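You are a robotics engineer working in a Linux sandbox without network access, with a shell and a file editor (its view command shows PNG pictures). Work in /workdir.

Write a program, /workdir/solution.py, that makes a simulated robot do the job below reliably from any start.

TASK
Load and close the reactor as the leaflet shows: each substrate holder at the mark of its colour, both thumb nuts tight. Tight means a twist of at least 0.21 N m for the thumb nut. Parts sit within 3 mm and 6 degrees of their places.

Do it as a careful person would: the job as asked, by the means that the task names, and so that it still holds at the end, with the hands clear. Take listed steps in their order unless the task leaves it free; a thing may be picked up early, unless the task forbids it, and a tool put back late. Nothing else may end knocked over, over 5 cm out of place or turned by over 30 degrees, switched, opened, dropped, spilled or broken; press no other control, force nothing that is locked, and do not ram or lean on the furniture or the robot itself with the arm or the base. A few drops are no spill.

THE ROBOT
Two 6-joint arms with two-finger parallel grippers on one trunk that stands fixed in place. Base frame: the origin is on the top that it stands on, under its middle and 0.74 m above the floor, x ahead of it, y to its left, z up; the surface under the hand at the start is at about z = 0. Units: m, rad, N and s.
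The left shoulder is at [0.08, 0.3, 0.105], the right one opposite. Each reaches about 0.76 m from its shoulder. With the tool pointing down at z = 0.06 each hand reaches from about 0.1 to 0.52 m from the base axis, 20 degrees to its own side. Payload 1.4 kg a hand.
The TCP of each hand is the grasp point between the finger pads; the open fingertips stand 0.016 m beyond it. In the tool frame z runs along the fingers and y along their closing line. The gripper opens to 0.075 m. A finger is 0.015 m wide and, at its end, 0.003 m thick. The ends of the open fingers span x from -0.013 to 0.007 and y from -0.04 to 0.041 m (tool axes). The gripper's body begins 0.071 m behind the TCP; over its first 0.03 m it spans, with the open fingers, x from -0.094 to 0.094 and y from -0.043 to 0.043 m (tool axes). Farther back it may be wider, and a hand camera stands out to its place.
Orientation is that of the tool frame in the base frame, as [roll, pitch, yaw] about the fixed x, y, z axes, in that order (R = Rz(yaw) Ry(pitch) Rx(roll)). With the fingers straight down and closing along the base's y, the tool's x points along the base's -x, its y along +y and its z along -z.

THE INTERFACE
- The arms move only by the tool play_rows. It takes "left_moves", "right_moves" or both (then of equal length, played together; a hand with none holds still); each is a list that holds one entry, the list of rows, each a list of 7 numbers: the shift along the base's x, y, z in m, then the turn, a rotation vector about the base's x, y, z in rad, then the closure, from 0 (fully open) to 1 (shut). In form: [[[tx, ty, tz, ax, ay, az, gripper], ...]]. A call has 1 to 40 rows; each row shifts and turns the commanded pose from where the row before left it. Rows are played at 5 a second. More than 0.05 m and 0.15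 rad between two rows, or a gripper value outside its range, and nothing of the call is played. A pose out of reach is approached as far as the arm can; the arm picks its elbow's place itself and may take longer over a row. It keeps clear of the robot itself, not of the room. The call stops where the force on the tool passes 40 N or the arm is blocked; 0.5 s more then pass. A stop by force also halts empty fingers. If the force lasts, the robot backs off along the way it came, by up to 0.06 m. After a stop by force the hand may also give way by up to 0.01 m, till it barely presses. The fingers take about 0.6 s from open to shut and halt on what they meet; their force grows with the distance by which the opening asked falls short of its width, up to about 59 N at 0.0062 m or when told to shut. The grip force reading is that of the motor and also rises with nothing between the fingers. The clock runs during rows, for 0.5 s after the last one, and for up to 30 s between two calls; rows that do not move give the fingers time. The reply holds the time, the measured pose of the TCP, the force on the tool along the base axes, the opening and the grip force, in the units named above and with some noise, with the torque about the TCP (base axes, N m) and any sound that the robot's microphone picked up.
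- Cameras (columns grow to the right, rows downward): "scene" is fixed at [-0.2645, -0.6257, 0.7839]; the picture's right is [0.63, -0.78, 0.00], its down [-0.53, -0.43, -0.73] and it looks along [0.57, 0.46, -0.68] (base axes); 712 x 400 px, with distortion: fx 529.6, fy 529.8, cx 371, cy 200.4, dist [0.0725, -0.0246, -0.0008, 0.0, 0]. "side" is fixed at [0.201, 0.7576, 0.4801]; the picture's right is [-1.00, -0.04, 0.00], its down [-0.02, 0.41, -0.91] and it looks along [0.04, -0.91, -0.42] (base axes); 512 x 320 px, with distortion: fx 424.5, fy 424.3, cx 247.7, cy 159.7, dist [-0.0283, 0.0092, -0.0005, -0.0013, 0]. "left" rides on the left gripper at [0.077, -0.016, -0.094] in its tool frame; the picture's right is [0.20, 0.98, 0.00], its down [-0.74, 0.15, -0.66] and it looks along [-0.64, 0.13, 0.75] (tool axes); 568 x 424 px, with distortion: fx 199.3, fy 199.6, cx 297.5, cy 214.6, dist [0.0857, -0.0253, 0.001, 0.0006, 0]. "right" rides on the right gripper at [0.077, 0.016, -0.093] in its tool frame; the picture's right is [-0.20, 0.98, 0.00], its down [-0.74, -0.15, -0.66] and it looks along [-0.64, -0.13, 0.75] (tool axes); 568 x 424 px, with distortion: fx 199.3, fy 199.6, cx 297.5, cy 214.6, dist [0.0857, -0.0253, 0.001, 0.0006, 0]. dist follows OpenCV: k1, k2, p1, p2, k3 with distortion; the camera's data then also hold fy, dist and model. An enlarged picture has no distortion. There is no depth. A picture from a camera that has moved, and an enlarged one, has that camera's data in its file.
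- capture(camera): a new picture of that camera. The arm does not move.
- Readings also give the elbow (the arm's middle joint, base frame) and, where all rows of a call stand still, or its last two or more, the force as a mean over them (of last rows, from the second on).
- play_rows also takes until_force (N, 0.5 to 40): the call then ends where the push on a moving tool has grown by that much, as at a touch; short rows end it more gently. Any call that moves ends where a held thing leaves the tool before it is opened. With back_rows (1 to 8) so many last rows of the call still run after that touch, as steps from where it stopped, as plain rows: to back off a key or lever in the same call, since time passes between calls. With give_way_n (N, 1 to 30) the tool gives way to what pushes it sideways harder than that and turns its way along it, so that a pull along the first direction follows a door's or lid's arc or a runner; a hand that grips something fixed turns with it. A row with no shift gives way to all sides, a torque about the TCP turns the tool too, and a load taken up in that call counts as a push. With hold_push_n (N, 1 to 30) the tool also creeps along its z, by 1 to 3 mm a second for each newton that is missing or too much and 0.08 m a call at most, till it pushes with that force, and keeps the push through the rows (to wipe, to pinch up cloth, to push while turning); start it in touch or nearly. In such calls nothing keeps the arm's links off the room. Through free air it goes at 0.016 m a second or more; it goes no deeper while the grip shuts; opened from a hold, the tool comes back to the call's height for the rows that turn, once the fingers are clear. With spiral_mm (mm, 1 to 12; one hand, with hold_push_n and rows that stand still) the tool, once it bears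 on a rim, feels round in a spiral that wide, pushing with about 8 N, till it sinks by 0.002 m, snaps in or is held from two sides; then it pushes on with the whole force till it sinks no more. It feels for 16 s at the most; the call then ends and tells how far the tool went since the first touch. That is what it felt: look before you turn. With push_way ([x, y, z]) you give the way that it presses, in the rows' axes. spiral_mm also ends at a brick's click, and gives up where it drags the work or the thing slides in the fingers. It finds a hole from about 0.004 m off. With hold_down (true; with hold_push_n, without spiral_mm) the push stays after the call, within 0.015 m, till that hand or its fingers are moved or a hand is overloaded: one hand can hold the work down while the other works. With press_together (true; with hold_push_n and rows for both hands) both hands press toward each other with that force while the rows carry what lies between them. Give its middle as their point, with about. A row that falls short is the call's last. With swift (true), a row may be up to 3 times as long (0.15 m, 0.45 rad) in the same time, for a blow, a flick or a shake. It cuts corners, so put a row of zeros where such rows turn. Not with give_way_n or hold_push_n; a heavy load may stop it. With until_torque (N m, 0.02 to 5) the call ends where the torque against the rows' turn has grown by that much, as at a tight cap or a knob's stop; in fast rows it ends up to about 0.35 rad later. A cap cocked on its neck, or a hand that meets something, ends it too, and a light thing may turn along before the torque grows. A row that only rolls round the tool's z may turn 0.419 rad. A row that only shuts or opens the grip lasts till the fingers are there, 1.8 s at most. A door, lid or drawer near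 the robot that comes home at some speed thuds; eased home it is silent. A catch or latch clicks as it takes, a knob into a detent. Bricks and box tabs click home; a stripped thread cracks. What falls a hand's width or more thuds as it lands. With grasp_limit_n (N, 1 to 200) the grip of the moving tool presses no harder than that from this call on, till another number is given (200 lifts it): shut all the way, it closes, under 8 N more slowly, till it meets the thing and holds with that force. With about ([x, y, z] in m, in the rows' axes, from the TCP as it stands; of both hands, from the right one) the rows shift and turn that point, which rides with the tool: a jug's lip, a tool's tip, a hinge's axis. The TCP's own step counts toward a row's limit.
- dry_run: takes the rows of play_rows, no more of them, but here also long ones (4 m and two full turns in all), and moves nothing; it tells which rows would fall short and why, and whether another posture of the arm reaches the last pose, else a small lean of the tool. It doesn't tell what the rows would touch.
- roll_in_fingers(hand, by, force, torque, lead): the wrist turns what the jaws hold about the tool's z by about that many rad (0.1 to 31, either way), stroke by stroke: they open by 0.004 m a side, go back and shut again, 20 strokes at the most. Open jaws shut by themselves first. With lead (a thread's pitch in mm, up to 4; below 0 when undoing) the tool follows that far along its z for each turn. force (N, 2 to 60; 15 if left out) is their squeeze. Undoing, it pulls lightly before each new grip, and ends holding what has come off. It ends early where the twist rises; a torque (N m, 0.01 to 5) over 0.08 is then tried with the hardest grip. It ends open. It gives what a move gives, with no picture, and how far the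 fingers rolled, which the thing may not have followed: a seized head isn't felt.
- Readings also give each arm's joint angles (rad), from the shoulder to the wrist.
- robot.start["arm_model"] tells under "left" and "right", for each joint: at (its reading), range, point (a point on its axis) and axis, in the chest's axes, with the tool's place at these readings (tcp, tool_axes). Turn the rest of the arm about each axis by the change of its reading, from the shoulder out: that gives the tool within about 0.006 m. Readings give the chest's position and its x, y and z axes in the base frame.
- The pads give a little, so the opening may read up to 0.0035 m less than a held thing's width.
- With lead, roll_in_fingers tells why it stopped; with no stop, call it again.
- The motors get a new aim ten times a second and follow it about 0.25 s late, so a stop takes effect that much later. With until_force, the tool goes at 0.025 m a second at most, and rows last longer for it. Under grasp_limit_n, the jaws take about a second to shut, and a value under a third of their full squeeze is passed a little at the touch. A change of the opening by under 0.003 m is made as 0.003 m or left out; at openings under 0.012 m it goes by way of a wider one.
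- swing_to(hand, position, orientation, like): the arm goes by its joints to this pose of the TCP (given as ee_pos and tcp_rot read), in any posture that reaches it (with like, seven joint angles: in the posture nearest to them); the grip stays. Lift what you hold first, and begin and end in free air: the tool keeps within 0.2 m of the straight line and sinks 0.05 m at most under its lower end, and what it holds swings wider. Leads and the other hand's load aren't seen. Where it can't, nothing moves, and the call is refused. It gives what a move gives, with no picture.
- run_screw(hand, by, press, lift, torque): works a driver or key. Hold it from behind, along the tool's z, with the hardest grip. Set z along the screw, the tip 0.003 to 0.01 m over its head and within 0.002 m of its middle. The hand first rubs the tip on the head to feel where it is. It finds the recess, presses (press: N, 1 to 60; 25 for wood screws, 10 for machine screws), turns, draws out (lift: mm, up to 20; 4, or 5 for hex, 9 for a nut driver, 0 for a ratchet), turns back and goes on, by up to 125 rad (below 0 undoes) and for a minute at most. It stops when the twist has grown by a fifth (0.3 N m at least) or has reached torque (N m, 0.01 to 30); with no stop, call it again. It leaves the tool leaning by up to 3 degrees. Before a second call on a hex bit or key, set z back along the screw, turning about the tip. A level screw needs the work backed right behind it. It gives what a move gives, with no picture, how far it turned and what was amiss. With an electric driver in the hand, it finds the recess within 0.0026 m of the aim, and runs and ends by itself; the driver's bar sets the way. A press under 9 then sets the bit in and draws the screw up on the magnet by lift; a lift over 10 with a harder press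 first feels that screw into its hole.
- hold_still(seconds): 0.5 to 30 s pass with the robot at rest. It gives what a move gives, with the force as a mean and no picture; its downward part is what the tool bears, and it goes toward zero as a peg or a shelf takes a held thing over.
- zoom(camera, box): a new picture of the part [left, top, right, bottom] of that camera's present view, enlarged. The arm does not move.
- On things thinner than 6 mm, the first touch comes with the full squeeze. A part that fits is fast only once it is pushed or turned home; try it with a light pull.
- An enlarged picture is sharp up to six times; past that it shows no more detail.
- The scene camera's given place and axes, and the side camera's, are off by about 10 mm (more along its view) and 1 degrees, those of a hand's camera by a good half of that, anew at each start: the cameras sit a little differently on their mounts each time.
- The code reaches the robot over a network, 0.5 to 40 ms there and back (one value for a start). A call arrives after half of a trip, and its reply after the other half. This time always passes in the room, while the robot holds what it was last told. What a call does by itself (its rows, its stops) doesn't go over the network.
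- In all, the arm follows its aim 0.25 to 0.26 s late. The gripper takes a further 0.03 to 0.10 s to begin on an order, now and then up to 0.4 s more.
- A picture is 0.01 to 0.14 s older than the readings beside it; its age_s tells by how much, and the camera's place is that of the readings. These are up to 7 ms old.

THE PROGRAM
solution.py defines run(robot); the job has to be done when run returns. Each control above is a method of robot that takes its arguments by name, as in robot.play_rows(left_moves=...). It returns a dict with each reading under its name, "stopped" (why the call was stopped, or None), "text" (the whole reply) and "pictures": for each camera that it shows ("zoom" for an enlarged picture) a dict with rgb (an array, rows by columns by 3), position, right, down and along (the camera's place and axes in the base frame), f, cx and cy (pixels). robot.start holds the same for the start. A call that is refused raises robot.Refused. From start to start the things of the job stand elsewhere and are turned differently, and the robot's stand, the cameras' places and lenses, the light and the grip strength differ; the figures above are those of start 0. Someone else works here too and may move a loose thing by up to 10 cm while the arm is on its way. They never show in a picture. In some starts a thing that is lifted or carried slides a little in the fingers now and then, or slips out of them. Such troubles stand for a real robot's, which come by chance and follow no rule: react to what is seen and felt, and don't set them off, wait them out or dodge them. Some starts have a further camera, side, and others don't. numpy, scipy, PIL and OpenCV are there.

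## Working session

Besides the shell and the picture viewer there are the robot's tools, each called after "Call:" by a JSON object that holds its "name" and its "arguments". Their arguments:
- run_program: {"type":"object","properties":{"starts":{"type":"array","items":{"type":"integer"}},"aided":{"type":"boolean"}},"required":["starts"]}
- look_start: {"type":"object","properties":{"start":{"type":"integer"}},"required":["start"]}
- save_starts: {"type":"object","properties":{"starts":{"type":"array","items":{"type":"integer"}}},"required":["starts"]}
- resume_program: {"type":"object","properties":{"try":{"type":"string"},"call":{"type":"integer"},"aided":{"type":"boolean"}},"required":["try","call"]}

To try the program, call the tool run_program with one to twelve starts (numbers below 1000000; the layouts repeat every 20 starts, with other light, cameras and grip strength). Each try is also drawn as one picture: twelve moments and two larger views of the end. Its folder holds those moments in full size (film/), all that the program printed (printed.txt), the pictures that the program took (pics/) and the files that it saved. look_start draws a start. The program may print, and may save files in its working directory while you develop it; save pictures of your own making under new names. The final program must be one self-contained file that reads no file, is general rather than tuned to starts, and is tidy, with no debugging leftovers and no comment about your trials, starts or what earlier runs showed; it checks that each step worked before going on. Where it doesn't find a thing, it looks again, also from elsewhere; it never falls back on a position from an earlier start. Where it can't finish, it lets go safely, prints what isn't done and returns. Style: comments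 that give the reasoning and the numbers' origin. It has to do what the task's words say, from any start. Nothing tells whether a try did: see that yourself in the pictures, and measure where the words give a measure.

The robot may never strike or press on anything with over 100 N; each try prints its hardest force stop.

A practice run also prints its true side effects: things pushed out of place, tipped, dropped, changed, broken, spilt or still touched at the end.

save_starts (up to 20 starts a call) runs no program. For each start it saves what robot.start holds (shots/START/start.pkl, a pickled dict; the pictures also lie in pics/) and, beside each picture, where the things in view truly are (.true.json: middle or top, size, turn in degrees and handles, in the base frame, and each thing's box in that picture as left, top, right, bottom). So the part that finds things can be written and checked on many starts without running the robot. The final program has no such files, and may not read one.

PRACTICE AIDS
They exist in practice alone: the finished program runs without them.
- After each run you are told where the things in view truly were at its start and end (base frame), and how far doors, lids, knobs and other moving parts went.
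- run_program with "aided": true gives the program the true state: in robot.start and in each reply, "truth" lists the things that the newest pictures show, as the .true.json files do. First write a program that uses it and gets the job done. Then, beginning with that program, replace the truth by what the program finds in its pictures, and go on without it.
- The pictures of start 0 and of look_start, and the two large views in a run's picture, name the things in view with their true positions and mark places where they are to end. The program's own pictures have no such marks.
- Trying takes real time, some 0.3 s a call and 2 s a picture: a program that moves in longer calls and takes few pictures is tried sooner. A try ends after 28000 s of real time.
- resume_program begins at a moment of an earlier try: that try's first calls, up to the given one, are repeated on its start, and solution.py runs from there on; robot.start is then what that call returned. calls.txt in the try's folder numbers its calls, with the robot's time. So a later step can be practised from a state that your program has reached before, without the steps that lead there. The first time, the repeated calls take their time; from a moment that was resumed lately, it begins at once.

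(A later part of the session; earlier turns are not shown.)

```bash
cd /workdir; cat build.sh; wc -l src/*.py; cat src/65_stock.py
```

```text
#!/bin/bash
# ./build.sh final | ./build.sh [extra files appended after src]
cd /workdir
if [ "$1" = final ]; then cat src/*.py | grep -v '#DBG$' > solution.py; else cat src/*.py "$@" > solution.py; fi
python -m py_compile solution.py && wc -l solution.py
    14 src/00_head.py
    28 src/05_dbg.py
    91 src/10_geom.py
   128 src/20_shape.py
    82 src/25_models.py
   218 src/30_fit.py
   388 src/40_arm.py
    96 src/45_room.py
    74 src/50_see.py
   199 src/55_recognise.py
   189 src/60_survey.py
   227 src/65_stock.py
   154 src/68_plan.py
   345 src/70_handle.py
    81 src/75_nuts.py
   161 src/80_job.py
  2475 total
# ---------------------------------------------------------------------------------------------
# Taking stock of the parts
# ---------------------------------------------------------------------------------------------

# Middles of overlapping views that cover the table as far as the arms reach, in an order that
# keeps the ways short.
STATIONS = np.array([(x, y, 0.02) for x, y in (
    (0.26, 0.1), (0.43, 0.1), (0.43, 0.3), (0.26, 0.3), (0.26, 0.5), (0.42, 0.5),
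    (0.42, -0.5), (0.26, -0.5), (0.26, -0.3), (0.42, -0.3), (0.43, -0.1), (0.26, -0.1))])
# Parts that have rolled away may lie farther out.
OUTSKIRTS = np.array([(0.3, 0.68, 0.02), *((0.62, y, 0.02) for y in np.linspace(0.5, -0.5, 5)), (0.3, -0.68, 0.02)])
RISER = Shape(5).box(6, 31, 8, 20)


class Store(Workplace):
    def loose_parts(self, kind=None):
        return [part for part in self.parts if part.place is None and kind in (None, part.kind)]

    def levels(self, points, without=None):
        """The height of the ground under each point: the table, a board, the block or a fitted part."""
        on_table = np.asarray(points) * [1, 1, 0]
        return np.max([solid.top(apply(inverse(body.frame), on_table), body.frame[2, :3])
                       for body in self.bodies(without or self.loose_parts()) for solid in body.shape.solids], axis=0)

    @staticmethod
    def level_at(view, point):
        """The height of the ground around the point, judged by how much of it is wood."""
        pixels = view.project(disc(point, 0.05))[None]
        wood = view.sample(pixels, view.masks['board'].astype(np.uint8)).sum()
        return BOARD_TOP * min(wood / max(view.sample(pixels, view.bare).sum(), 1), 1)

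    def rest(self, part, eye):
        """A picture tells distance and tilt least well: let the part settle on the ground along the
        line of sight, unless it clearly lies on something else. The ground's edges are known to 5 mm."""
        points = apply(part.frame, part.shape.skin)
        tilts = (square(DEG, 13) * [7 if part.kind is BAR else 2, 2, 0]) @ rot(UP * heading(part.frame[:3, 0])).T
        heights = points[:, 2] + np.cross(tilts[:, None], points - part.at)[..., 2]
        drops = min(((heights - self.levels(points + aside, [part])).min(1)
                     for aside in Shape.ring(5 * MM, 0, 0, 5)), key=lambda drops: abs(drops.max()))
        if abs(drops.max()) < 9 * MM:
            slide = (part.at - eye) * drops.max() / (eye - part.at)[2]
            part.frame = moved(part.frame, np.append(slide, tilts[drops.argmax()]))
        dbg('  drop', drops.max() * 1e3, tilts[drops.argmax()] / DEG)  #DBG

    def find_boards(self, views):
        fine = cv2.resize(GRID, None, fx=5, fy=5) + BOARD_TOP * UP
        wood = np.zeros(fine.shape[:2], np.uint8)
        for view in views:
            mask = cv2.morphologyEx(view.masks['board'].astype(np.uint8), cv2.MORPH_OPEN, np.ones((7, 7)))
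            wood |= view.sample(view.project(fine), mask) & view.contains(fine)
        self.boards = []
        for outline in cv2.findContours(wood, cv2.RETR_EXTERNAL, cv2.CHAIN_APPROX_SIMPLE)[0]:
            places = fine[outline[:, 0, 1], outline[:, 0, 0], :2] / MM
            middle, (length, width), degrees = cv2.minAreaRect(places.astype(np.float32))
            if min(length, width) > 100:
                self.boards.append(Body(Shape(5).box(length / 2, width / 2, 0, BOARD_TOP / MM),
                                        pose(rot(UP * degrees * DEG), np.append(middle, 0) * MM)))
        for bar in self.loose_parts(BAR):
            under = pose(rot(UP * heading(bar.frame[:3, 0])), bar.at * [1, 1, 0])
            self.boards += [Body(RISER, under @ pose(at=side * 0.06 * EX)) for side in (-1, 1)]

    def carve_heaps(self, views):
        """Nothing stands as high as a line of sight that reaches the bare table or a board."""
        ceiling = self.heaps.copy()
        for view in views:
            bare = cv2.erode(view.bare, np.ones((9, 9)))
            for height in np.arange(0, 0.16, CELL):
                points = GRID + height * UP
                clear = view.contains(points) & (view.sample(view.project(points), bare) > 0)
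                ceiling[clear] = np.minimum(ceiling[clear], height)
        for body in self.bodies():  # these are kept clear of by their shapes
            ceiling[cells(apply(body.frame, body.shape.skin))] = 0
        ceiling = cv2.morphologyEx(ceiling, cv2.MORPH_OPEN, np.ones((3, 3)))
        self.heaps = np.minimum(ceiling, STEEPEST * CELL * depth_in(ceiling > 0))
        feet = GRID[..., 0] < 0.145  # here are only the flat plates that the arms stand on
        self.heaps[feet] = np.minimum(self.heaps[feet], 0.02)

    def is_in_heap(self, part):
        """Whether it would lie within the leaflet, whose drawings look much like the parts."""
        return self.surveyed and np.median(self.heaps[cells(part.dots)] - part.dots[:, 2]) > 0.04

    def forget(self, part):
        self.parts.remove(part)
        self.lost_at = part.at

    def forget_gone(self, view, middle, radius):
        """Forget the loose parts around the middle in whose places bare ground shows. Returns them."""
        gone = [part for part in self.loose_parts() if norm(part.at - middle) < radius
                and view.contains(part.corners).all() and is_bare(view, part)]
        for part in gone:
            self.forget(part)
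        dbg('gone', [(part.name, part.at) for part in gone]) if gone else None  #DBG
        return gone

    def comb(self, view, station, kind):
        """Lay a part of the kind on the ground all round the station, in every way; returns it in the
        poses that fit best. That finds one whose tint does not set it off, as on the block."""
        maps, guesses = edge_maps(view, self.bodies(self.boards)), []
        for middle in station * [1, 1, 0] + square(0.12, 5):
            shifts = square(0.029, 30)
            shifts[:, 2] = self.levels(middle + shifts)
            shifts = shifts[self.heaps[cells(middle + shifts)] < 0.04]  # not among the leaflet's drawings
            if len(shifts):
                parts = resting_parts(kind, middle + UP, middle, 0, UPRIGHT + TIPPED)
                guesses.append(max(((sweep(view, maps, part, shifts), part) for part in parts), key=lambda guess: guess[0]))
        guesses.sort(key=lambda guess: -guess[0])
        dbg('comb', kind.name, np.array([share for share, _ in guesses[:6]]))  #DBG
        view.guesses = guesses  #DBG
        return [part for share, part in guesses[:3] if share > max(0.35, 0.8 * guesses[0][0])]

    def make_out(self, view, part, others):
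        """The part as the view shows it, at or near where it is thought to be; or None."""
        guesses = [Part(part.kind, shifted(part.frame, part.sight * rise * MM)) for rise in (0, -5, 5, -10, 10)]
        if part.kind is BAR:
            guesses += [bar for bar in bar_guesses(view, others, 0.5) if norm(bar.at - part.at) < 0.04]
            return likeliest(view, guesses, 0.1, others)
        point = part.at + CAP * part.axis * (part.kind is HOLDER)
        afresh = recognise(view, [part.kind], point, self.levels([point])[0], others)
        seen = likeliest(view, guesses, 0.1, others, afresh)
        # Chance edges can pass for a part's, but will not have its paint or brass between them.
        tint = 'yellow' if part.kind is NUT else part.colour
        if seen and tint and seen.support < 0.85 and view.masks[tint][silhouette(view, [seen])].mean() < 0.1:
            return None
        return seen

    def confirm(self, arm, guesses, colour=None):
        """Put the first of the guessed parts on the list that an enlarged picture bears out."""
        known = self.bodies(self.boards)
        for guess in guesses:
            view, guess.colour = sort_pixels(arm.look(guess.corners, 0.03)), colour
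            part = self.make_out(view, guess, known)
            keep('confirm', (guess.kind.name, guess.frame, part and part.frame))  #DBG
            dbg('confirm', guess.name, guess.at * 1e3, part and (part.support, part.is_buried(known), is_bare(view, part)))  #DBG
            if not part or part.support < 0.75 or part.is_buried(known) or is_bare(view, part):
                continue
            if all(angle_between(part.at - view.at, twin.at - view.at) > 3 * DEG
                   for twin in self.parts if twin.kind is part.kind):
                part.colour = colour
                dbg('found', part.name, part.at * 1e3, part.axis, part.support)  #DBG
                self.parts.append(part)
                return

    def take_stock(self, station, slant=0.0):
        """Look down on the station and bring the list of parts up to date. Returns the view."""
        arm, area = self.arm_near(station), disc(station, 0.15)
        self.face(arm, area, (0.26, 0.36), (0, slant + 25 * DEG), lambda sights: abs(np.arccos(sights[:, 2]) - slant))
        view = sort_pixels(arm.look(area, 0.01))
        keep('overview', station)  #DBG
        self.forget_gone(view, station, 0.18)
        if self.lacking()[BAR, None]:
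            bars = bar_guesses(view, self.bodies(self.boards), 0.45 if self.surveyed else 0.58)
            self.confirm(arm, [bar for bar in bars if not self.is_in_heap(bar)][:3])
        for tint, kinds, middle in spots_in(view, self.bodies(self.boards)):
            beyond = view.on_level(view.project(middle[None]), 0)
            at_robot = middle[0] < (0.04 if self.surveyed else 0.11)  # only a lost part gets between the arms' feet
            if at_robot or any(part.hides(view.at, beyond, 3 * MM)[0] for part in self.parts):
                continue
            close, level = sort_pixels(arm.look(middle[None], 0.065)), self.level_at(view, middle)
            part = recognise(close, kinds, middle, level, self.bodies(self.boards))
            keep('spot', (tint, [kind.name for kind in kinds], middle, level))  #DBG
            if not part or not stands_out(close, part, tint):
                continue
            part.colour = tint if part.kind is HOLDER else None
            wanted = self.lacking()[part.kind, part.colour] or not self.surveyed
            if part.support > 0.85 or wanted and not self.is_in_heap(part):
                dbg('found', part.name, part.at * 1e3, part.axis, part.support)  #DBG
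                self.parts.append(part)
                drop = part.corners[:, 2].min() - level
                part.frame = shifted(part.frame, (drop < 7 * MM) * drop * (part.at - view.at) / (view.at - part.at)[2])
        for kind, colour in self.lacking() - self.sought_in_vain:
            if self.surveyed and kind is not BAR:
                self.confirm(arm, self.comb(view, station, kind), colour)
        return view

    def survey(self):
        views = [self.take_stock(station) for station in STATIONS]
        self.find_boards(views)
        self.carve_heaps(views)
        self.surveyed = True
        self.search()

    def colour_for(self, kind, x):
        return self.colours[BORES.index(x)] if kind is HOLDER else None

    def lacking(self):
        needed = collections.Counter((kind, self.colour_for(kind, x)) for kind, x in LEAFLET)
        return needed - collections.Counter((part.kind, part.colour) for part in self.parts)

    def search(self):
        """Look for the lacking parts, outward from where one was last missed; then once more, aslant.
        What is not found may be hidden by other parts, and is left until it is needed."""
        near = np.clip(self.lost_at, STATIONS.min(0) - [0.04, 0.08, 0], STATIONS.max(0) + [0.04, 0.08, 0])
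        stations = [near] + sorted(STATIONS, key=lambda station: norm(station - near))
        for slant, station in itertools.product((0, 30 * DEG), [*stations, *OUTSKIRTS]):
            if not self.lacking() - self.sought_in_vain:
                break
            known = list(self.parts)
            with contextlib.suppress(NoWay, Missing):
                view = self.take_stock(station + CHANCE.uniform(-0.03, 0.03, 3) * [1, 1, 0], slant)
                for part in [part for part in self.parts if part not in known and part.support < 0.85]:
                    self.inspect(part)
                self.carve_heaps([view])
        self.sought_in_vain = self.lacking()

    def inspect(self, part):
        """Make sure how the part lies. That shows best from close by, at 45 degrees to its axis."""
        arm, others = self.arm_near(part.at), self.bodies(self.boards + [part])

        def askew(sights):
            return np.abs(np.arccos(np.abs(sights @ part.axis)) - 45 * DEG)

        for _ in range(3):
            self.face(arm, part.corners, (0.15, 0.32), (10 * DEG, 55 * DEG), askew, others)
            view = sort_pixels(arm.look(part.corners, 0.025))
            keep('inspect', (part.kind.name, part.frame, self.levels([part.at])[0]))  #DBG
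            seen = self.make_out(view, part, others)
            if seen:
                part.frame = seen.frame
                self.rest(part, view.at)
                dbg('inspected', part.name, part.at * 1e3, part.axis, seen.support)  #DBG
                if askew(unit(view.at - part.at)) < 25 * DEG:
                    return
        if not seen:
            self.forget(part)
            raise Missing(f'the {part.name} is not where it was')
```

```bash
cd /workdir; cat src/80_job.py; cat src/60_survey.py
```

```text
# ---------------------------------------------------------------------------------------------
# The job
# ---------------------------------------------------------------------------------------------

PATIENCE = 14  # moves and mishaps allowed for each of the leaflet's steps


class Hopeless(Exception):
    """The job cannot be finished."""


class Job(Fitter):
    def __init__(self, robot):
        super().__init__(robot)
        self.in_work = None  # the part last taken in hand, and its place
        # Tightening one nut eases the other, so the nuts take turns until three in a row are tight.
        self.turns_at_nuts, self.tight_in_a_row = 0, 0

    def undone(self):
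        fitted = {(part.kind, part.place) for part in self.parts}
        return [step for step in LEAFLET if step not in fitted]

    def next_part(self, kind, x):
        """The part to put in at x. Near and upright ones go first, which makes room for the awkward ones."""
        for searched in range(3):
            if searched:
                self.sought_in_vain.clear()
                self.search()
            parts = [part for part in self.loose_parts(kind) if part.colour == self.colour_for(kind, x)]
            if parts:
                return min(parts, key=lambda part: norm(part.at - self.seat(kind, x)[:3, 3]) - 0.3 * part.axis[2])
        raise Hopeless(f'a {kind.name} is nowhere to be seen')

    def move_part(self, kind, x):
        """Take a part of the kind to its place, or one stopover nearer to it."""
        part = self.next_part(kind, x)
        if norm((part.at - self.seat(kind, x)[:3, 3])[:2]) > MM:
            self.inspect(part)
        arm, hold, opening, stopover = self.plan(part, x)
        self.pick(arm, part, hold, opening)
        self.in_work = part, x
        if stopover is None:
            self.insert(arm, hold, x)
            self.check_place(arm, part, x, kind.seat)
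        else:
            self.set_down(arm, stopover)
        if kind is NUT and part.place is not None:
            self.screw(part)  # on the stud's tip it is easily knocked off

    def tighten(self):
        x = STUDS[self.turns_at_nuts % 2]
        nut = next(part for part in self.parts if (part.kind, part.place) == (NUT, x))
        self.in_work = nut, x
        self.tight_in_a_row = self.tight_in_a_row + 1 if self.screw(nut) else 0
        self.turns_at_nuts += 1

    def advance(self):
        """Do the next thing that is to be done."""
        if not self.colours:
            self.calibrate()
        elif not self.surveyed:
            self.survey()
        elif self.undone():
            self.move_part(*self.undone()[0])
        else:
            self.tighten()
        self.in_work = None
        snapshot(self)  #DBG

    def put_aside(self, arm):
        """Set the held part down at the nearest free place, upright if the grip allows.
        The bar is best put back on its strips of wood."""
        frames = sorted((way[0] for way in self.stopovers(arm.held)),
                        key=lambda frame: norm(frame[:3, 3] - arm.tool[:3, 3]) - frame[2, 2])
        frames.insert(0 if arm.held.kind is BAR else len(frames), arm.held.taken_from)
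        for frame in frames:
            with contextlib.suppress(Trouble):
                self.landing(arm, frame)
                break
        else:
            raise Trouble(f'there is nowhere to put the {arm.held.name} down')
        self.set_down(arm, frame)

    def free_hands(self):
        """Leave whatever is in the fingers where it is safe, and get clear of things."""
        for arm in self.arms:
            arm.relax()
            if arm.held and not arm.held.kind.fills(arm.opening):  # it has slipped out
                arm.held.frame = arm.tool @ arm.grip
                self.forget(arm.held)
                arm.held = None
            if arm.held and self.is_partly_in(arm, self.in_work[1]):
                self.let_go(arm, ROOM_TO_LET_GO)
            elif arm.held:
                self.put_aside(arm)
            elif arm.closure == 1:
                arm.set_fingers(max(arm.opening + ROOM_TO_LET_GO, 0.03))
            if self.room(arm).arm_gap(arm.joints) < 0.01:
                with contextlib.suppress(Trouble):  # a detour may still lead away from here
                    self.rise(arm)

    def recover(self):
        """After a mishap: free the hands, and look how things stand now."""
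        self.free_hands()
        if self.in_work:
            part, x = self.in_work
            arm = self.check_block()
            self.in_work = None
            if norm((part.at - self.seat(part.kind, x)[:3, 3])[:2]) < 0.02:  # it may have got home all the same
                self.parts += [part] * (part not in self.parts)
                self.check_place(arm, part, x, part.kind.seat if part.place is None else part.at[2] - part.kind.half)
        if self.surveyed:
            self.search()

    def work(self):
        tries, upset = collections.Counter(), False
        while self.undone() or self.tight_in_a_row < 3:
            stage = self.surveyed, len(self.undone())
            tries[stage] += 1
            if tries[stage] > PATIENCE:
                raise Hopeless('the same step has failed too often')
            if _clock[1] > 3300: raise Hopeless('time cap')  #DBG
            try:
                if upset:
                    self.recover()
                self.advance()
                upset = False
            except (Trouble, self.robot.Refused) as trouble:
                print(f'Looking again: {trouble}.')
                dbg('TROUBLE', trouble, '>'.join(f.name for f in __import__('traceback').extract_tb(trouble.__traceback__)))  #DBG
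                upset = True

    def finish(self):
        """Draw both hands back, and tell how far the job has got."""
        for _ in range(3):
            with contextlib.suppress(Trouble, self.robot.Refused):
                self.free_hands()
                for arm in self.arms:
                    self.park(arm)
                break
        undone = collections.Counter(kind.name for kind, _ in self.undone())
        for name, count in undone.items():
            print(f'Not done: {count} x {name} not in place.')
        if self.tight_in_a_row < 3:
            print('Not done: the thumb nuts are not tight.')
        elif not undone:
            print('The reactor is loaded and closed.')


def run(robot):
    robot = Log(robot)  #DBG
    job = Job(robot)
    try:
        for arm in job.arms:  # up and back from the parts, before anything is known of them
            with contextlib.suppress(Halted):
                arm.follow([np.append(-0.25, PARKED[1:])])
        job.work()
    except Hopeless as reason:
        print(f'Giving up: {reason}.')
    finally:
        job.finish()
# ---------------------------------------------------------------------------------------------
# The workplace: what is known of it, and how it is surveyed
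# ---------------------------------------------------------------------------------------------

# The part of the table that the arms reach, in cells of 1 cm.
CELL = 0.01
GRID = np.stack(np.meshgrid(np.arange(0, 0.8, CELL), np.arange(-0.85, 0.85, CELL), [0.0], indexing='ij'),
                -1)[:, :, 0]
CLUTTER = 0.13  # the hands start over the things, at about this height
STEEPEST = 2.8  # the slope of the standing leaflet


def cells(points):
    """The grid's indices for the points."""
    indices = ((points - GRID[0, 0])[:, :2] / CELL).round().astype(int)
    return tuple(np.clip(indices, 0, np.array(GRID.shape[:2]) - 1).T)


def square(half, count):
    """A level grid of count by count points around the origin."""
    ticks = np.linspace(-half, half, count)
    return np.array(list(itertools.product(ticks, ticks, [0])))


def disc(middle, radius):
    return middle + np.vstack([Shape.ring(r * radius, 0, 0, 12) for r in (0.5, 1)])


def standing_flat(block):
    return Body(BLOCK, pose(rot(UP * heading(block.frame[:3, 0])), block.at * [1, 1, 0]))


class Workplace:
    def __init__(self, robot):
        self.robot = robot
        self.arms = [Arm(robot, 'left'), Arm(robot, 'right')]
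        self.block, self.colours = None, None
        self.boards, self.parts, self.surveyed = [], [], False
        self.lost_at = np.array([0.3, 0, 0])  # where to begin looking for a part
        self.sought_in_vain = collections.Counter()
        self.failed_picks = []  # tool poses
        # Heights of what is not known by its shape. Until the table has been seen, anything may
        # stand under the hands and, rising steeply as the leaflet does, behind them.
        self.heaps = np.clip(STEEPEST * (GRID[..., 0] - 0.44), CLUTTER, 0.28)

    def other(self, arm):
        return self.arms[1 - self.arms.index(arm)]

    def arm_near(self, point):
        return self.arms[0 if point[1] > 0 else 1]

    def bodies(self, without=()):
        held = [arm.held for arm in self.arms]
        return [body for body in [self.block] + self.boards + self.parts
                if body and body not in held and body not in without]

    def room(self, arm, without=(), alone=False):
        """The arm's surroundings; if alone, as they will be once the other arm is parked."""
        other = self.other(arm)
        cloud = [(GRID + self.heaps[..., None] * UP)[self.heaps > 0]]
        cloud += [apply(body.frame, body.shape.skin) for body in self.bodies(without)]
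        if other.held:
            cloud.append(apply(other.tool @ other.grip, other.held.shape.skin))
        return Room(arm, np.vstack(cloud), *other.balls(PARKED if alone else other.joints))

    def park(self, arm):
        if not arm.parked:
            self.room(arm).go_to_first([PARKED])

    def fit_fingers(self, arm, views):
        """Find how the camera sits on the hand, from the fingers in its pictures."""
        hand = Body(arm.hand().shape, np.eye(4))
        for view in views:
            view.frame = arm.nominal_mount
        fit(views, [hand], {hand: leeway(0.01, 0.01)}, COARSE_TO_FINE + [0.5 * MM])
        dbg('fingers', [support(view, hand) for view in views], step_between(np.eye(4), hand.frame) * 1e3)  #DBG
        arm.mount = inverse(hand.frame) @ arm.nominal_mount

    def solve_errors(self, sightings):
        """The arms' errors and the block's place that best explain the sightings: tuples of an
        arm, its joints, the block in its camera's frame, and that pose's covariance.
        Returns each sighting's misfit in standard deviations."""
        prior = np.concatenate([Arm.ERROR_SPREAD, Arm.ERROR_SPREAD, [1, 1, 10]]) ** -2.0
        unmodelled = np.linalg.inv(leeway(0.7 * MM, 0.004))
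        for tolerance in (100, 100, 30, 10, 5, 5):
            matrix = np.diag(prior)
            vector = -prior * np.concatenate([arm.errors for arm in self.arms] + [np.zeros(3)])
            misfits = []
            for arm, joints, seen, covariance in sightings:
                camera = arm.tool_at(joints) @ arm.mount
                rates = arm.error_rates(joints)
                rates[:3] += np.cross(rates[3:].T, camera[:3, :3] @ seen[:3, 3]).T
                rows = np.zeros((6, 39))
                first = 18 * self.arms.index(arm)
                rows[:, first:first + 18] = rates
                rows[[0, 1, 5], [36, 37, 38]] = -1  # the block stands flat on the table
                miss = step_between(camera @ seen, self.block.frame)
                weight = np.linalg.inv(covariance + unmodelled)
                misfits.append(math.sqrt(miss @ weight @ miss))
                weight /= 1 + (misfits[-1] / tolerance) ** 2
                matrix += rows.T @ weight @ rows
                vector += rows.T @ weight @ miss
            step = np.linalg.solve(matrix, vector)
            for arm, change in zip(self.arms, step[:36].reshape(2, 18)):
                arm.errors = arm.errors + change
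            self.block.frame = moved(self.block.frame, np.array([*step[36:38], 0, 0, 0, step[38]]))
        return np.array(misfits)

    def seek_block(self, arm):
        """Look over the table, from its middle outward, until the block shows."""
        for y in (0.0, -0.2, 0.2, -0.1, 0.1, -0.35, 0.35, 0.0, -0.2):
            room, area = self.room(arm), disc(np.array([0.32, y, BLOCK_TOP]), 0.14)
            postures, _ = room.viewpoints(area, (0.28, 0.42), (15 * DEG, 55 * DEG))
            if len(postures):
                room.go_to_first(postures[np.abs(postures - arm.command).sum(1).argsort()])
                block = find_block(arm.look(area, 0.06))
                if block:
                    return standing_flat(block)
        raise Trouble('the reactor block is nowhere to be seen')

    def calibrate(self, views_each=11):
        """Learn the arms' errors by looking at the block in postures as unlike as possible."""
        sightings, paint = [], np.zeros((3, 3))
        self.block = None
        for arm in reversed(self.arms):
            self.park(self.other(arm))
            self.block = self.block or self.seek_block(arm)
            visited, finger_views, table, count = [arm.command], [], [], 0
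            while count < views_each:
                if len(visited) > 2 * views_each:
                    raise Trouble(f'the {arm.name} camera does not make out the block')
                room = self.room(arm)
                postures, _ = room.viewpoints(self.block.corners, (0.2, 0.42), (5 * DEG, 58 * DEG))
                novelty = np.linalg.norm((postures[:, None] - visited) * [2, 2, 2, 1, 1, 0.6], axis=2).min(1)
                room.go_to_first(postures[(0.15 * np.abs(postures - arm.command).max(1) - novelty).argsort()])
                visited.append(arm.command)
                if len(finger_views) < 4:
                    finger_views.append(arm.look(apply(arm.tool, [(0, 0.06, 0.016), (0, -0.06, 0.016),
                                                                  (-0.04, 0, -0.03)]), 0.02))
                    self.fit_fingers(arm, finger_views)
                view = arm.look(self.block.corners, 0.04 if count < 3 else 0.012)
                block = find_block(view, [self.block.frame])
                if block:
                    count += 1
                    dbg(arm.name, 'sighting off', step_between(self.block.frame, block.frame) * 1e3)  #DBG
                    paint += mark_colours(view, block)
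                    table += table_colours(view, block)
                    sightings.append((arm, arm.joints, inverse(view.frame) @ block.frame, block.covariance))
                    misfits = self.solve_errors(sightings)
            arm.table = np.median(table, axis=0)
            dbg('table', arm.table * 100, len(table))  #DBG
        dbg('misfits', misfits, 'paint', paint, [arm.errors * 1e3 for arm in self.arms], self.block.at)  #DBG
        if np.median(misfits) > 6:
            raise Trouble('the sightings of the block disagree')
        order = max(itertools.permutations(range(3)), key=lambda order: paint[range(3), order].sum())
        self.colours = [COLOURS[i] for i in order]

    def check_block(self):
        """Look at the block anew; if it has been moved, so has all that is in it."""
        arm, was = self.arm_near(self.block.at), self.block.frame
        fitted = [part for part in self.parts if part.place is not None]
        self.face(arm, self.block.corners, (0.25, 0.35), (20 * DEG, 45 * DEG), lambda sights: sights @ was[:3, 1])
        for _ in range(4):
            seen = find_block(arm.look(self.block.corners, 0.03), [self.block.frame], fitted)
            if seen and np.abs(seen.corners - self.block.corners)[:, :2].max() < 5 * MM:
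                break
            self.block = standing_flat(seen) if seen else self.seek_block(arm)
        for part in fitted:
            part.frame = self.block.frame @ inverse(was) @ part.frame
        return arm

    def face(self, arm, points, distances, slants, cost, screens=()):
        """Bring the arm's camera to where it sees the points past the screening bodies. Its
        direction from them is chosen by a cost among random ones, so that no two looks are alike."""
        busy = self.other(arm).held
        if not busy:
            self.park(self.other(arm))
        room = self.room(arm)
        # A hand that holds a part needs room to move, and is to be seen together with the block.
        postures, cameras = (room.viewpoints(np.vstack([points, self.block.corners]), distances, slants, 0.045)
                             if busy else room.viewpoints(points, distances, slants))
        eyes = cameras[:, :3, 3]
        costs = cost(unit(eyes - points.mean(0))) + 0.05 * np.abs(postures - arm.command).sum(1)
        order = costs.argsort()[:150]
        hidden = [sum(body.hides(eye, points, 2 * MM).mean() for body in screens) for eye in eyes[order]]
        arm.closure = 0.0
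        room.go_to_first(postures[order[(costs[order] + hidden).argsort()]])
```

```bash
cd /workdir; cat src/25_models.py src/55_recognise.py; grep -n "found\|confirm\|gone\|TROUBLE" runs/034_start132/dbg.txt | head -60
```

```text
# All sizes were measured with the hand cameras. The block's frame lies on the table under its
# middle, with x through the bores and the colour marks on its -y side.
BLOCK_TOP = 56.2 * MM
STUD_TOP = 116 * MM
BORES = (-56 * MM, 0.0, 56 * MM)
STUDS = (-98 * MM, 98 * MM)
MARK_Y = -29.5 * MM
BOARD_TOP = 8 * MM
RISER_TOP = 20 * MM  # two strips of wood hold the bar off its board
COLOURS = ('blue', 'orange', 'green')


def block_shape():
    top = BLOCK_TOP / MM
    shape = Shape(3).box(120, 50, 0, 10.2, crease=0.3).box(110.1, 35.2, 10.2, top)
    for x in np.array(BORES) / MM:
        shape.hole(18.35, top, x=x)
        shape.outline([(x - 14, -35.2, top), (x + 14, -35.2, top), (x + 14, -24, top),
                       (x - 14, -24, top)], UP)
    for x in np.array(STUDS) / MM:
        shape.drum(4, top - 0.8, STUD_TOP / MM, x, bevel=0.8, sides=24)
    return shape


BLOCK = block_shape()
FLIP = pose(rot(EX * math.pi))


class Kind:
    """A kind of part. Its frame lies in its middle, with z pointing up once it is in the reactor.
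    In mm: its width between the fingers; how far these reach down it; and the height of its
    underside as it begins to enter, and when it is home. It can be held at so many turns about z,
    and goes in with either of so many ends up. Its weight (N) is given where it bends the arm."""

    def __init__(self, name, shape, width, bite, entry, seat, turns=36, ends=1, weight=0.0):
        self.name, self.shape, self.turns = name, shape, np.arange(turns) * 2 * math.pi / turns
        self.ends, self.weight = [np.eye(4), FLIP][:ends], weight
        self.width, self.bite, self.entry, self.seat = np.array([width, bite, entry, seat]) * MM
        self.half = shape.corners[:, 2].max()

    def fills(self, opening):
        """Whether shut fingers that read this opening can be holding such a part (the pads give)."""
        return abs(opening + 1 * MM - self.width) < 3 * MM


LINER = Kind('liner', Shape(2.5).drum(18.12, -26, 26, bevel=1.2).well(14.08, -22, 24.8), 36, 12, 56.2, 20)
HOLDER = Kind('holder', Shape(2).drum(12.82, -30, -22.8, bevel=0.8).drum(11.8, 14.1, 30, bevel=0.8), 24, 9, 72, 24)
LID = Kind('lid', Shape(2.5).drum(22.12, -12.5, 12.5, bevel=0.9).hole(19, -12.5, facing=-1), 44, 14, 72, 65)
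BAR = Kind('clamp bar', Shape(3).box(113.8, 16.9, -3.3, 3.3).hole(5.1, 3.5, x=-98).hole(5.1, 3.5, x=98),
           34, 5.5, 116, 90, turns=2, weight=4.2)
SPRING = Kind('spring pack', Shape(1.5).drum(11.08, -6, 6, crease=0.3).hole(5.6, 6).hole(5.6, -6, facing=-1),
              22, 9, 116, 97, ends=2)
NUT = Kind('thumb nut', Shape(1.5).drum(16.15, -4, 8.5, sides=12).drum(9, -8.5, -4).hole(4.35, 8.5)
           .hole(4.35, -8.5, facing=-1), 31, 11, 116, 114.4, turns=12)
NUT_DOWN = 109 * MM  # a nut is put on its stud's tip, and from there screwed down onto the spring pack
# The leaflet's steps in their order: a kind of part, and its place along the block.
LEAFLET = [*itertools.product((LINER, HOLDER, LID), BORES), (BAR, 0.0), *itertools.product((SPRING, NUT), STUDS)]

FULL_OPENING = 75 * MM
FINGERTIP = 16 * MM
# Sections of a finger from its root to its tip, in mm and tool axes:
# z, least x, most x, and how far its inner and outer faces lie beyond half the opening.
FINGER = ((-46, -60.6, 7, 3.1, 22.2), (-11, -28.9, 7, 0.8, 7.65), (16, -5, 7, 0, 2.85))


@functools.lru_cache(maxsize=64)
def hand_shape(opening):
    """The fingers' outline, and solids for the fingers, their wings and the rail."""
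    shape, half = Shape(1.5), opening / MM / 2
    boxes = [((-90, 8), (-45, 45), (-90, -66))]
    for side in (1, -1):
        rings = []
        for z, back, front, inner, outer in FINGER:
            low, high = sorted((side * (half + inner), side * (half + outer)))
            rings.append([(front, high, z), (back, high, z), (back, low, z), (front, low, z)])
        shape.loft(rings, [None, 0, 0], 0)
        shape.solids += [Solid(np.vstack(pair) * MM) for pair in zip(rings, rings[1:])]
        boxes.append(((-94, 8), (side * (half + 3), side * (half + 27)), (-72, -45)))
    shape.solids += [Solid(np.array(list(itertools.product(*box))) * MM) for box in boxes]
    return shape


# ---------------------------------------------------------------------------------------------
# Recognising loose parts
# ---------------------------------------------------------------------------------------------

# Logarithms of red and of blue over green, less those of the table. Shadows and a camera's
# colour cast both drop out of these.
TINTS = (('table', 0, 0), ('board', 0.33, -0.11), ('grey', 0.13, 0.07), ('grey', 0.09, 0.2),
         ('yellow', 0.33, -0.7), ('yellow', 0.14, -0.3), ('blue', -0.13, 0.5), ('green', -0.34, -0.25),
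         ('orange', 0.67, -0.29))
KINDS_BY_TINT = {**{colour: [HOLDER] for colour in COLOURS}, 'yellow': [NUT],
                 'grey': [LID, LINER, SPRING, NUT]}  # glare can bleach the brass
CAP = 22 * MM  # from a holder's middle to that of its coloured cap
UPRIGHT, TIPPED, PROPPED = (0, 180), (90, 28, 152), (55, 125)  # the angles at which parts come to rest


def chroma(rgb):
    levels = np.log(cv2.blur(rgb, (3, 3)).astype(np.float32) + 4)
    return levels[..., [0, 2]] - levels[..., 1:2]


def table_colours(view, block):
    """Samples of the table's colour as this camera renders it, from a ring around the block."""
    ring = apply(block.frame, Shape.ring(1, 0, 0, 60) * [0.17, 0.09, 0])
    shown = view.contains(ring) & ~block.hides(view.at, ring, 3 * MM) & ~view.hand.hides(view.at, ring, 3 * MM)
    return list(view.sample(view.project(ring)[None], chroma(view.rgb))[0, shown])


def sort_pixels(view):
    """Give the view, for each tint, a mask of the pixels whose colour is nearest to it. The outline
    of the bare table and boards then counts as an edge: a shaded wall differs from them in tint only."""
    colours = (chroma(view.rgb) - view.table)[:, :, None]
    nearest = np.linalg.norm(colours - [tint[1:] for tint in TINTS], axis=-1).argmin(-1)
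    nearest[(view.rgb[..., 0] > 235) & (colours[..., 0, 0] > 0.35)] = -1  # orange, its red cut off by glare
    green = view.rgb[..., 1]
    nearest[(nearest == 0) & (green < 0.4 * np.median(np.append(green[nearest == 0], 0)))] = 2  # black steel mirrors the table
    names, free = np.array([tint[0] for tint in TINTS]), ~silhouette(view, [view.hand], 2 * MM)
    view.masks = {name: (names == name)[nearest] & free for name in names}
    view.bare = cv2.medianBlur((view.masks['table'] | view.masks['board']).astype(np.uint8), 5)
    view.light = np.dstack([view.light, cv2.GaussianBlur(view.bare * np.float32(60 ** 2), (0, 0), 1.0)])
    return view


def silhouette(view, bodies, grow=0.0):
    mask = np.zeros(view.rgb.shape[:2], np.uint8)
    for body in bodies:
        for solid in body.shape.solids:
            corners = apply(body.frame, solid.corners)
            if ((corners - view.at) @ view.frame[:3, 2]).min() > MM:
                hull = cv2.convexHull(view.project(corners).round().astype(np.int32))
                cv2.fillConvexPoly(mask, hull, 1)
                cv2.polylines(mask, [hull], True, 1, 1 + int(2 * grow * view.pixels_per_metre(corners.mean(0))))
    return mask > 0


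def is_bare(view, part):
    """Whether the view shows bare ground in the part's place."""
    return view.bare[silhouette(view, [part])].mean() > 0.65


def depth_in(mask):
    """Each pixel's distance from the mask's outline."""
    return cv2.distanceTransform(mask.astype(np.uint8), cv2.DIST_L2, cv2.DIST_MASK_PRECISE)


def spots_in(view, known):
    """The widest places of the tinted patches that the known bodies do not account for. For each:
    its tint, the kinds of part that are about as wide, and its middle."""
    free = ~silhouette(view, known, 2 * MM)
    scale = view.focal / view.at[2] * max(-view.frame[2, 2], 0.4)  # pixels per metre, roughly
    for tint, kinds in KINDS_BY_TINT.items():
        mask = view.masks[tint] & free
        _, labels, stats, _ = cv2.connectedComponentsWithStats((~mask).astype(np.uint8), connectivity=4)
        depths = depth_in(mask | (stats[:, cv2.CC_STAT_AREA] < (0.028 * scale) ** 2)[labels])  # holes filled
        peaks = np.argwhere((depths == cv2.dilate(depths, np.ones((5, 5)))) & (depths > 3.5 * MM * scale))
        untaken = np.ones_like(mask, np.uint8)
        for peak in sorted(map(tuple, peaks.tolist()), key=lambda peak: -depths[peak]):
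            if untaken[peak]:
                cv2.circle(untaken, peak[::-1], int(min(1.4 * depths[peak], 1000)), 0, -1)
                labels = cv2.connectedComponents((depths > 0.75 * depths[peak]).astype(np.uint8))[1]
                ridge = np.argwhere(labels == labels[peak])[:, ::-1]
                near = np.linalg.norm(ridge - peak[::-1], axis=1) < 1.5 * depths[peak]
                middle = view.on_level(ridge[near].mean(0), 23 * MM)  # about the height of a part's middle
                width = 2 * depths[peak] / view.pixels_per_metre(middle)
                fitting = [kind for kind in kinds if 0.4 < width / kind.width < 1.45]
                if fitting:
                    yield tint, fitting, middle


def resting_parts(kind, eye, point, level, tips):
    """Parts on the level, tipped by the angles (degrees) in all directions, with their middle
    (a holder's cap) on the line of sight through the point."""
    for tip in tips:
        if tip % 90 and kind.half > kind.width / 2:  # a long part does not stay as steep as a flat one
            tip = 90 + 0.4 * (tip - 90)
        for bearing in np.linspace(0, 2 * math.pi, 1 + round(15 * math.sin(tip * DEG)), endpoint=False):
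            turn = rot(UP * bearing) @ rot(EY * tip * DEG)
            offset = turn[:, 2] * CAP * (kind is HOLDER)
            height = level - (kind.shape.corners @ turn[2]).min() + offset[2]
            yield Part(kind, pose(turn, eye + (point - eye) * (eye[2] - height) / (eye - point)[2] - offset))


def stands_out(view, part, tint):
    """Whether the part is set off from what is around it, as no drawing in the leaflet is."""
    rim = silhouette(view, [part], 5 * MM) & ~silhouette(view, [part], 2 * MM)
    return sum(mask[rim].mean() for name, mask in view.masks.items() if name not in (tint, 'grey')) > 0.35


def likeliest(view, guesses, tilt, others, best=None):
    """Of the parts guessed, the one that best explains the view's edges once it is fitted."""
    loose = leeway([8 * MM, 8 * MM, 4 * MM], [tilt, tilt, 0.4])
    dots = np.vstack([part.dots[::5] for part in guesses])
    others = [view.hand] + [body for body in others if body.hides(view.at, dots, 0.01).any()]
    for part in guesses:
        height = part.at[2]
        fit([view], [part], {part: loose}, np.array([5, 3, 2, 1]) * part.kind.width / 36, others)
        if support(view, part, others, 1.2 * MM)[0] > 0.55:
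            fit([view], [part], {part: loose}, COARSE_TO_FINE[5:], others)
            part.support, length = support(view, part, others)
            part.sight = unit(view.at - part.at)
            # More edges borne out count for more, or a liner would do as well without its mouth.
            part.evidence = (part.support - 0.6 - tilt / 8) * length
            shown = view.contains(part.dots) & ~view.hand.hides(view.at, part.dots, 0)
            if part.support > 0.68 and shown.mean() > 0.8 and abs(part.at[2] - height) < 0.012:
                best = max(best or part, part, key=lambda part: part.evidence)
    return best


def recognise(view, kinds, point, level, others):
    """The part of one of the kinds that the view shows near the point, however it lies; or None."""
    def guesses(points, tips):
        return [part for kind, point in itertools.product(kinds, points)
                for part in resting_parts(kind, view.at, point, level, tips)]

    best = likeliest(view, guesses(np.vstack([point, point + Shape.ring(6 * MM, 0, 0, 5)]), UPRIGHT), 0.01, others)
    for points, tips, enough in (([point], TIPPED, 0.95), (point + Shape.ring(4 * MM, 0, 0, 3), TIPPED, 0.8),
                                 ([point], PROPPED, 0.8)):
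        if not best or best.support < enough:
            best = likeliest(view, guesses(points, tips), 0.2, others, best)
    if best:
        best = likeliest(view, [Part(best.kind, best.frame @ FLIP)], 0.05, others, best)
    return best


def edge_maps(view, known):
    """For eight directions, how distinct an edge runs past each pixel, other than those of known bodies."""
    unexplained = (~silhouette(view, [view.hand], 2 * MM)).astype(np.uint8)
    for body in known:
        for pixel in view.project(apply(body.frame, body.edges_in(view, known)[0])).round().astype(int).tolist():
            cv2.circle(unexplained, pixel, round(2.5 * MM * view.pixels_per_metre(body.at)), 0, -1)
    right, down = (cv2.Sobel(view.light, -1, *order, scale=1 / 8) / (2 * np.sqrt(view.light.mean(2, keepdims=True) + 25))
                   for order in ((1, 0), (0, 1)))
    slopes = np.array([np.linalg.norm(right * math.cos(angle) + down * math.sin(angle), axis=2)
                       for angle in np.arange(8) * math.pi / 8])
    steepest = slopes.max(0)
    ridge = steepest > 0.75 * cv2.dilate(steepest, np.ones((5, 5)))
    slopes = np.maximum(slopes - 2 * np.roll(slopes, 4, axis=0) - 2 * np.median(steepest), 0) * ridge * unexplained
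    return np.array([cv2.dilate(slope / (slope + 3), np.ones((3, 3))) for slope in slopes])


def sweep(view, maps, part, shifts):
    """Give the part that one of the shifts with which it meets the most edges. Returns their share."""
    points, directions, weights = part.edges_in(view)
    points = apply(part.frame, points)
    normals = view.edge_normals(points, directions @ part.frame[:3, :3].T)[1]
    ways = np.round(np.arctan2(normals[:, 1], normals[:, 0]) * 8 / math.pi).astype(int) % 8
    pixels = np.clip(view.project(points + shifts[:, None]).round(), 0, view.size - 1).astype(int)
    shares = maps[ways, pixels[..., 1], pixels[..., 0]] @ weights / (weights.sum() + 1)
    shares *= np.minimum(view.contains(part.dots + shifts[:, None]).mean(1), view.contains(part.dots).mean()) > 0.7
    part.frame = shifted(part.frame, shifts[shares.argmax()])
    return shares.max()


# Heights (mm) of the bar's middle, and its slopes: on the ground or its strips of wood,
# on top of the block, and propped up on something.
BAR_RESTS = ([(height, 0) for height in (4, 13, 24, 60, 94, 119)] + [(94, -14), (94, 14), (104, -8), (104, 8)]
             + [(7 + 1.9 * abs(slope), slope) for slope in range(-42, 43, 6) if slope])


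def bar_guesses(view, known, least_share):
    """Lay the bar against each long straight edge in the view; returns it in the poses that fit best."""
    maps, guesses = edge_maps(view, known), []
    edges = cv2.Canny(cv2.GaussianBlur(view.rgb, (0, 0), 1.0), 15, 30) * (maps.max(0) > 0.3)
    least = int(0.07 * view.pixels_per_metre(view.on_level(view.size / 2, 0)))
    lines = cv2.HoughLinesP(edges, 1, DEG / 4, least // 2, minLineLength=least, maxLineGap=least // 5)
    lines = [] if lines is None else sorted(lines.reshape(-1, 2, 2), key=lambda ends: -norm(ends[1] - ends[0]))
    for ends, (height, slope), side in itertools.product(lines[:30], BAR_RESTS, (-1, 1)):
        a, b = view.on_level(ends, height * MM + BAR.half)
        toward = view.at - (a + b) / 2
        along = unit(unit(b - a) + math.tan(slope * DEG) * toward / toward[2])
        across = unit(np.cross(UP, along))
        bar = Part(BAR, pose(np.c_[along, across, np.cross(along, across)], (a + b) / 2)
                   @ pose(at=(0, side * BAR.width / 2, -BAR.half)))
        guesses.append((sweep(view, maps, bar, np.outer(np.arange(-0.08, 0.08, 3 * MM), along)), bar))
    guesses = [guess for guess in sorted(guesses, key=lambda guess: -guess[0])[:60] if not guess[1].is_buried(known)]
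    dbg('bar lines', len(lines), np.array([share for share, _ in guesses[:6]]))  #DBG
    view.guesses = guesses  #DBG
    return [bar for share, bar in guesses[:8] if share > max(least_share, 0.8 * guesses[0][0])]


63:[64 120s] found blue holder [245.   204.86  34.9 ] [ 0.   -0.02  1.  ] 0.9794
64:[66 120s] found orange holder [199.47 141.69  38.41] [ 0.01 -0.01  1.  ] 0.9466
65:[67 120s] found green holder [211.77 283.84  37.97] [ 0. -0.  1.] 0.8066
66:[68 120s] found lid [292.02 122.1   18.06] [-0.01 -0.    1.  ] 0.9697
67:[69 120s] found liner [384.35 125.68  33.7 ] [ 0. -0.  1.] 0.999
68:[71 120s] found liner [300.02 189.3   34.26] [ 0.01 -0.   -1.  ] 0.7141
70:[76 154s] found liner [412.24 209.85  33.78] [ 0. -0.  1.] 0.9874
72:[81 161s] found lid [301.19 270.1   21.53] [-0. -0.  1.] 0.9011
73:[82 161s] found liner [376.43 273.65  35.12] [-0.   -0.01  1.  ] 0.9586
77:[91 177s] confirm clamp bar [304.25 288.91   4.  ] None
79:[92 177s] confirm clamp bar [308.97 300.35  24.  ] None
81:[93 177s] confirm clamp bar [305.33 294.    13.  ] None
82:[100 177s] found spring pack [260.7  564.49   9.98] [ 0.09  0.24 -0.97] 0.6996
86:[112 238s] confirm clamp bar [ 365.52 -432.22   24.  ] (0.8364140440470877, False, np.False_)
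87:[112 238s] found clamp bar [ 363.93 -434.06   13.11] [0.07 0.03 1.  ] 0.8364
88:[114 238s] found spring pack [ 241.83 -381.12   13.21] [-0.  0.  1.] 0.9968
89:[123 253s] found thumb nut [ 321.83 -426.05   11.66] [-0.2  -0.14  0.97] 1
90:[124 253s] found thumb nut [ 188.08 -434.94    7.77] [0. 0. 1.] 0.9853
91:[128 257s] found spring pack [ 265.59 -270.39    4.65] [-0.04  0.06 -1.  ] 0.9886
93:[146 290s] confirm lid [229.18  87.08  29.69] None
94:[147 290s] confirm lid [271.18 -94.92  31.89] (0.7512446481285365, True, np.False_)
96:[152 303s] confirm lid [303.01 197.95  28.81] (0.9657534246575342, True, np.False_)
99:[173 383s] confirm lid [406.49 109.65  29.69] None
101:[178 400s] confirm lid [ 483.41 -154.45   21.69] None
102:[179 400s] confirm lid [ 483.41 -152.45   21.69] None
104:[187 416s] confirm lid [306.08 197.12  20.5 ] (0.9383096079649538, True, np.False_)
106:[192 433s] confirm lid [ 247.2  -321.15   29.69] None
107:[193 433s] confirm lid [ 369.2  -319.15   29.69] None
108:[194 433s] confirm lid [ 323.2  -319.15   29.69] None
110:[201 445s] confirm lid [ 394.27 -372.33   29.69] None
111:[202 445s] confirm lid [ 396.27 -410.33   29.69] None
112:[203 445s] confirm lid [ 394.27 -340.33   29.69] None
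114:[209 465s] confirm lid [305.28 195.16  20.5 ] (0.9195814495454786, True, np.False_)
116:[225 477s] confirm lid [235.71 556.9   21.69] None
118:[229 524s] confirm lid [ 213.11 -356.91   21.69] None
119:[230 524s] confirm lid [ 245.11 -534.91   29.69] None
122:[250 575s] confirm lid [ 394.87 -342.63   29.69] (0.7145086099320599, False, np.True_)
123:[251 575s] confirm lid [ 402.87 -528.63   29.69] (0.7296684791854726, False, np.True_)
124:[252 575s] confirm lid [ 396.87 -402.63   29.69] (0.7579628739083839, False, np.True_)
126:[269 597s] confirm lid [316.98 532.89  20.81] None
130:[280 678s] confirm lid [ 461.57 -119.45   21.69] None
135:[300 742s] confirm lid [305.09 192.84  20.5 ] (0.9609375, True, np.False_)
137:[304 755s] confirm lid [ 300.62 -172.77   68.7 ] None
139:[308 770s] confirm lid [303.41 194.6   20.5 ] (1.0, True, np.False_)
141:[315 783s] confirm lid [ 484.18 -151.19   21.69] (0.6905215353492583, False, np.False_)
143:[319 805s] confirm lid [407.38 238.09  29.69] None
146:[354 855s] confirm lid [ 482.47 -175.26   21.69] None
147:[355 855s] confirm lid [ 484.47 -157.26   20.81] None
149:[371 872s] confirm lid [424.35 197.41  20.81] (0.8243652411327242, True, np.False_)
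152:[384 934s] confirm lid [ 253.13 -630.76   20.81] None
153:[385 934s] confirm lid [ 213.13 -612.76   20.81] None
157:[429 1011s] confirm lid [238.94 562.8   21.69] None
161:[461 1144s] confirm lid [ 535.74 -104.61   21.69] None
162:[462 1144s] confirm lid [683.74  15.39  20.81] None
163:[463 1144s] confirm lid [679.74 -58.61  20.81] None
166:[474 1174s] confirm lid [ 682.22 -526.59   20.81] None
167:[475 1174s] confirm lid [ 508.22 -518.59   21.69] None
674:[852 1782s] confirm lid [313.76 -77.86 102.5 ] (0.8355788895496735, False, np.False_)
676:[857 1797s] confirm lid [302.1  196.5   28.81] (0.9657534246575342, True, np.False_)
677:[858 1797s] confirm lid [302.1  194.5   28.81] (1.0, True, np.False_)
```

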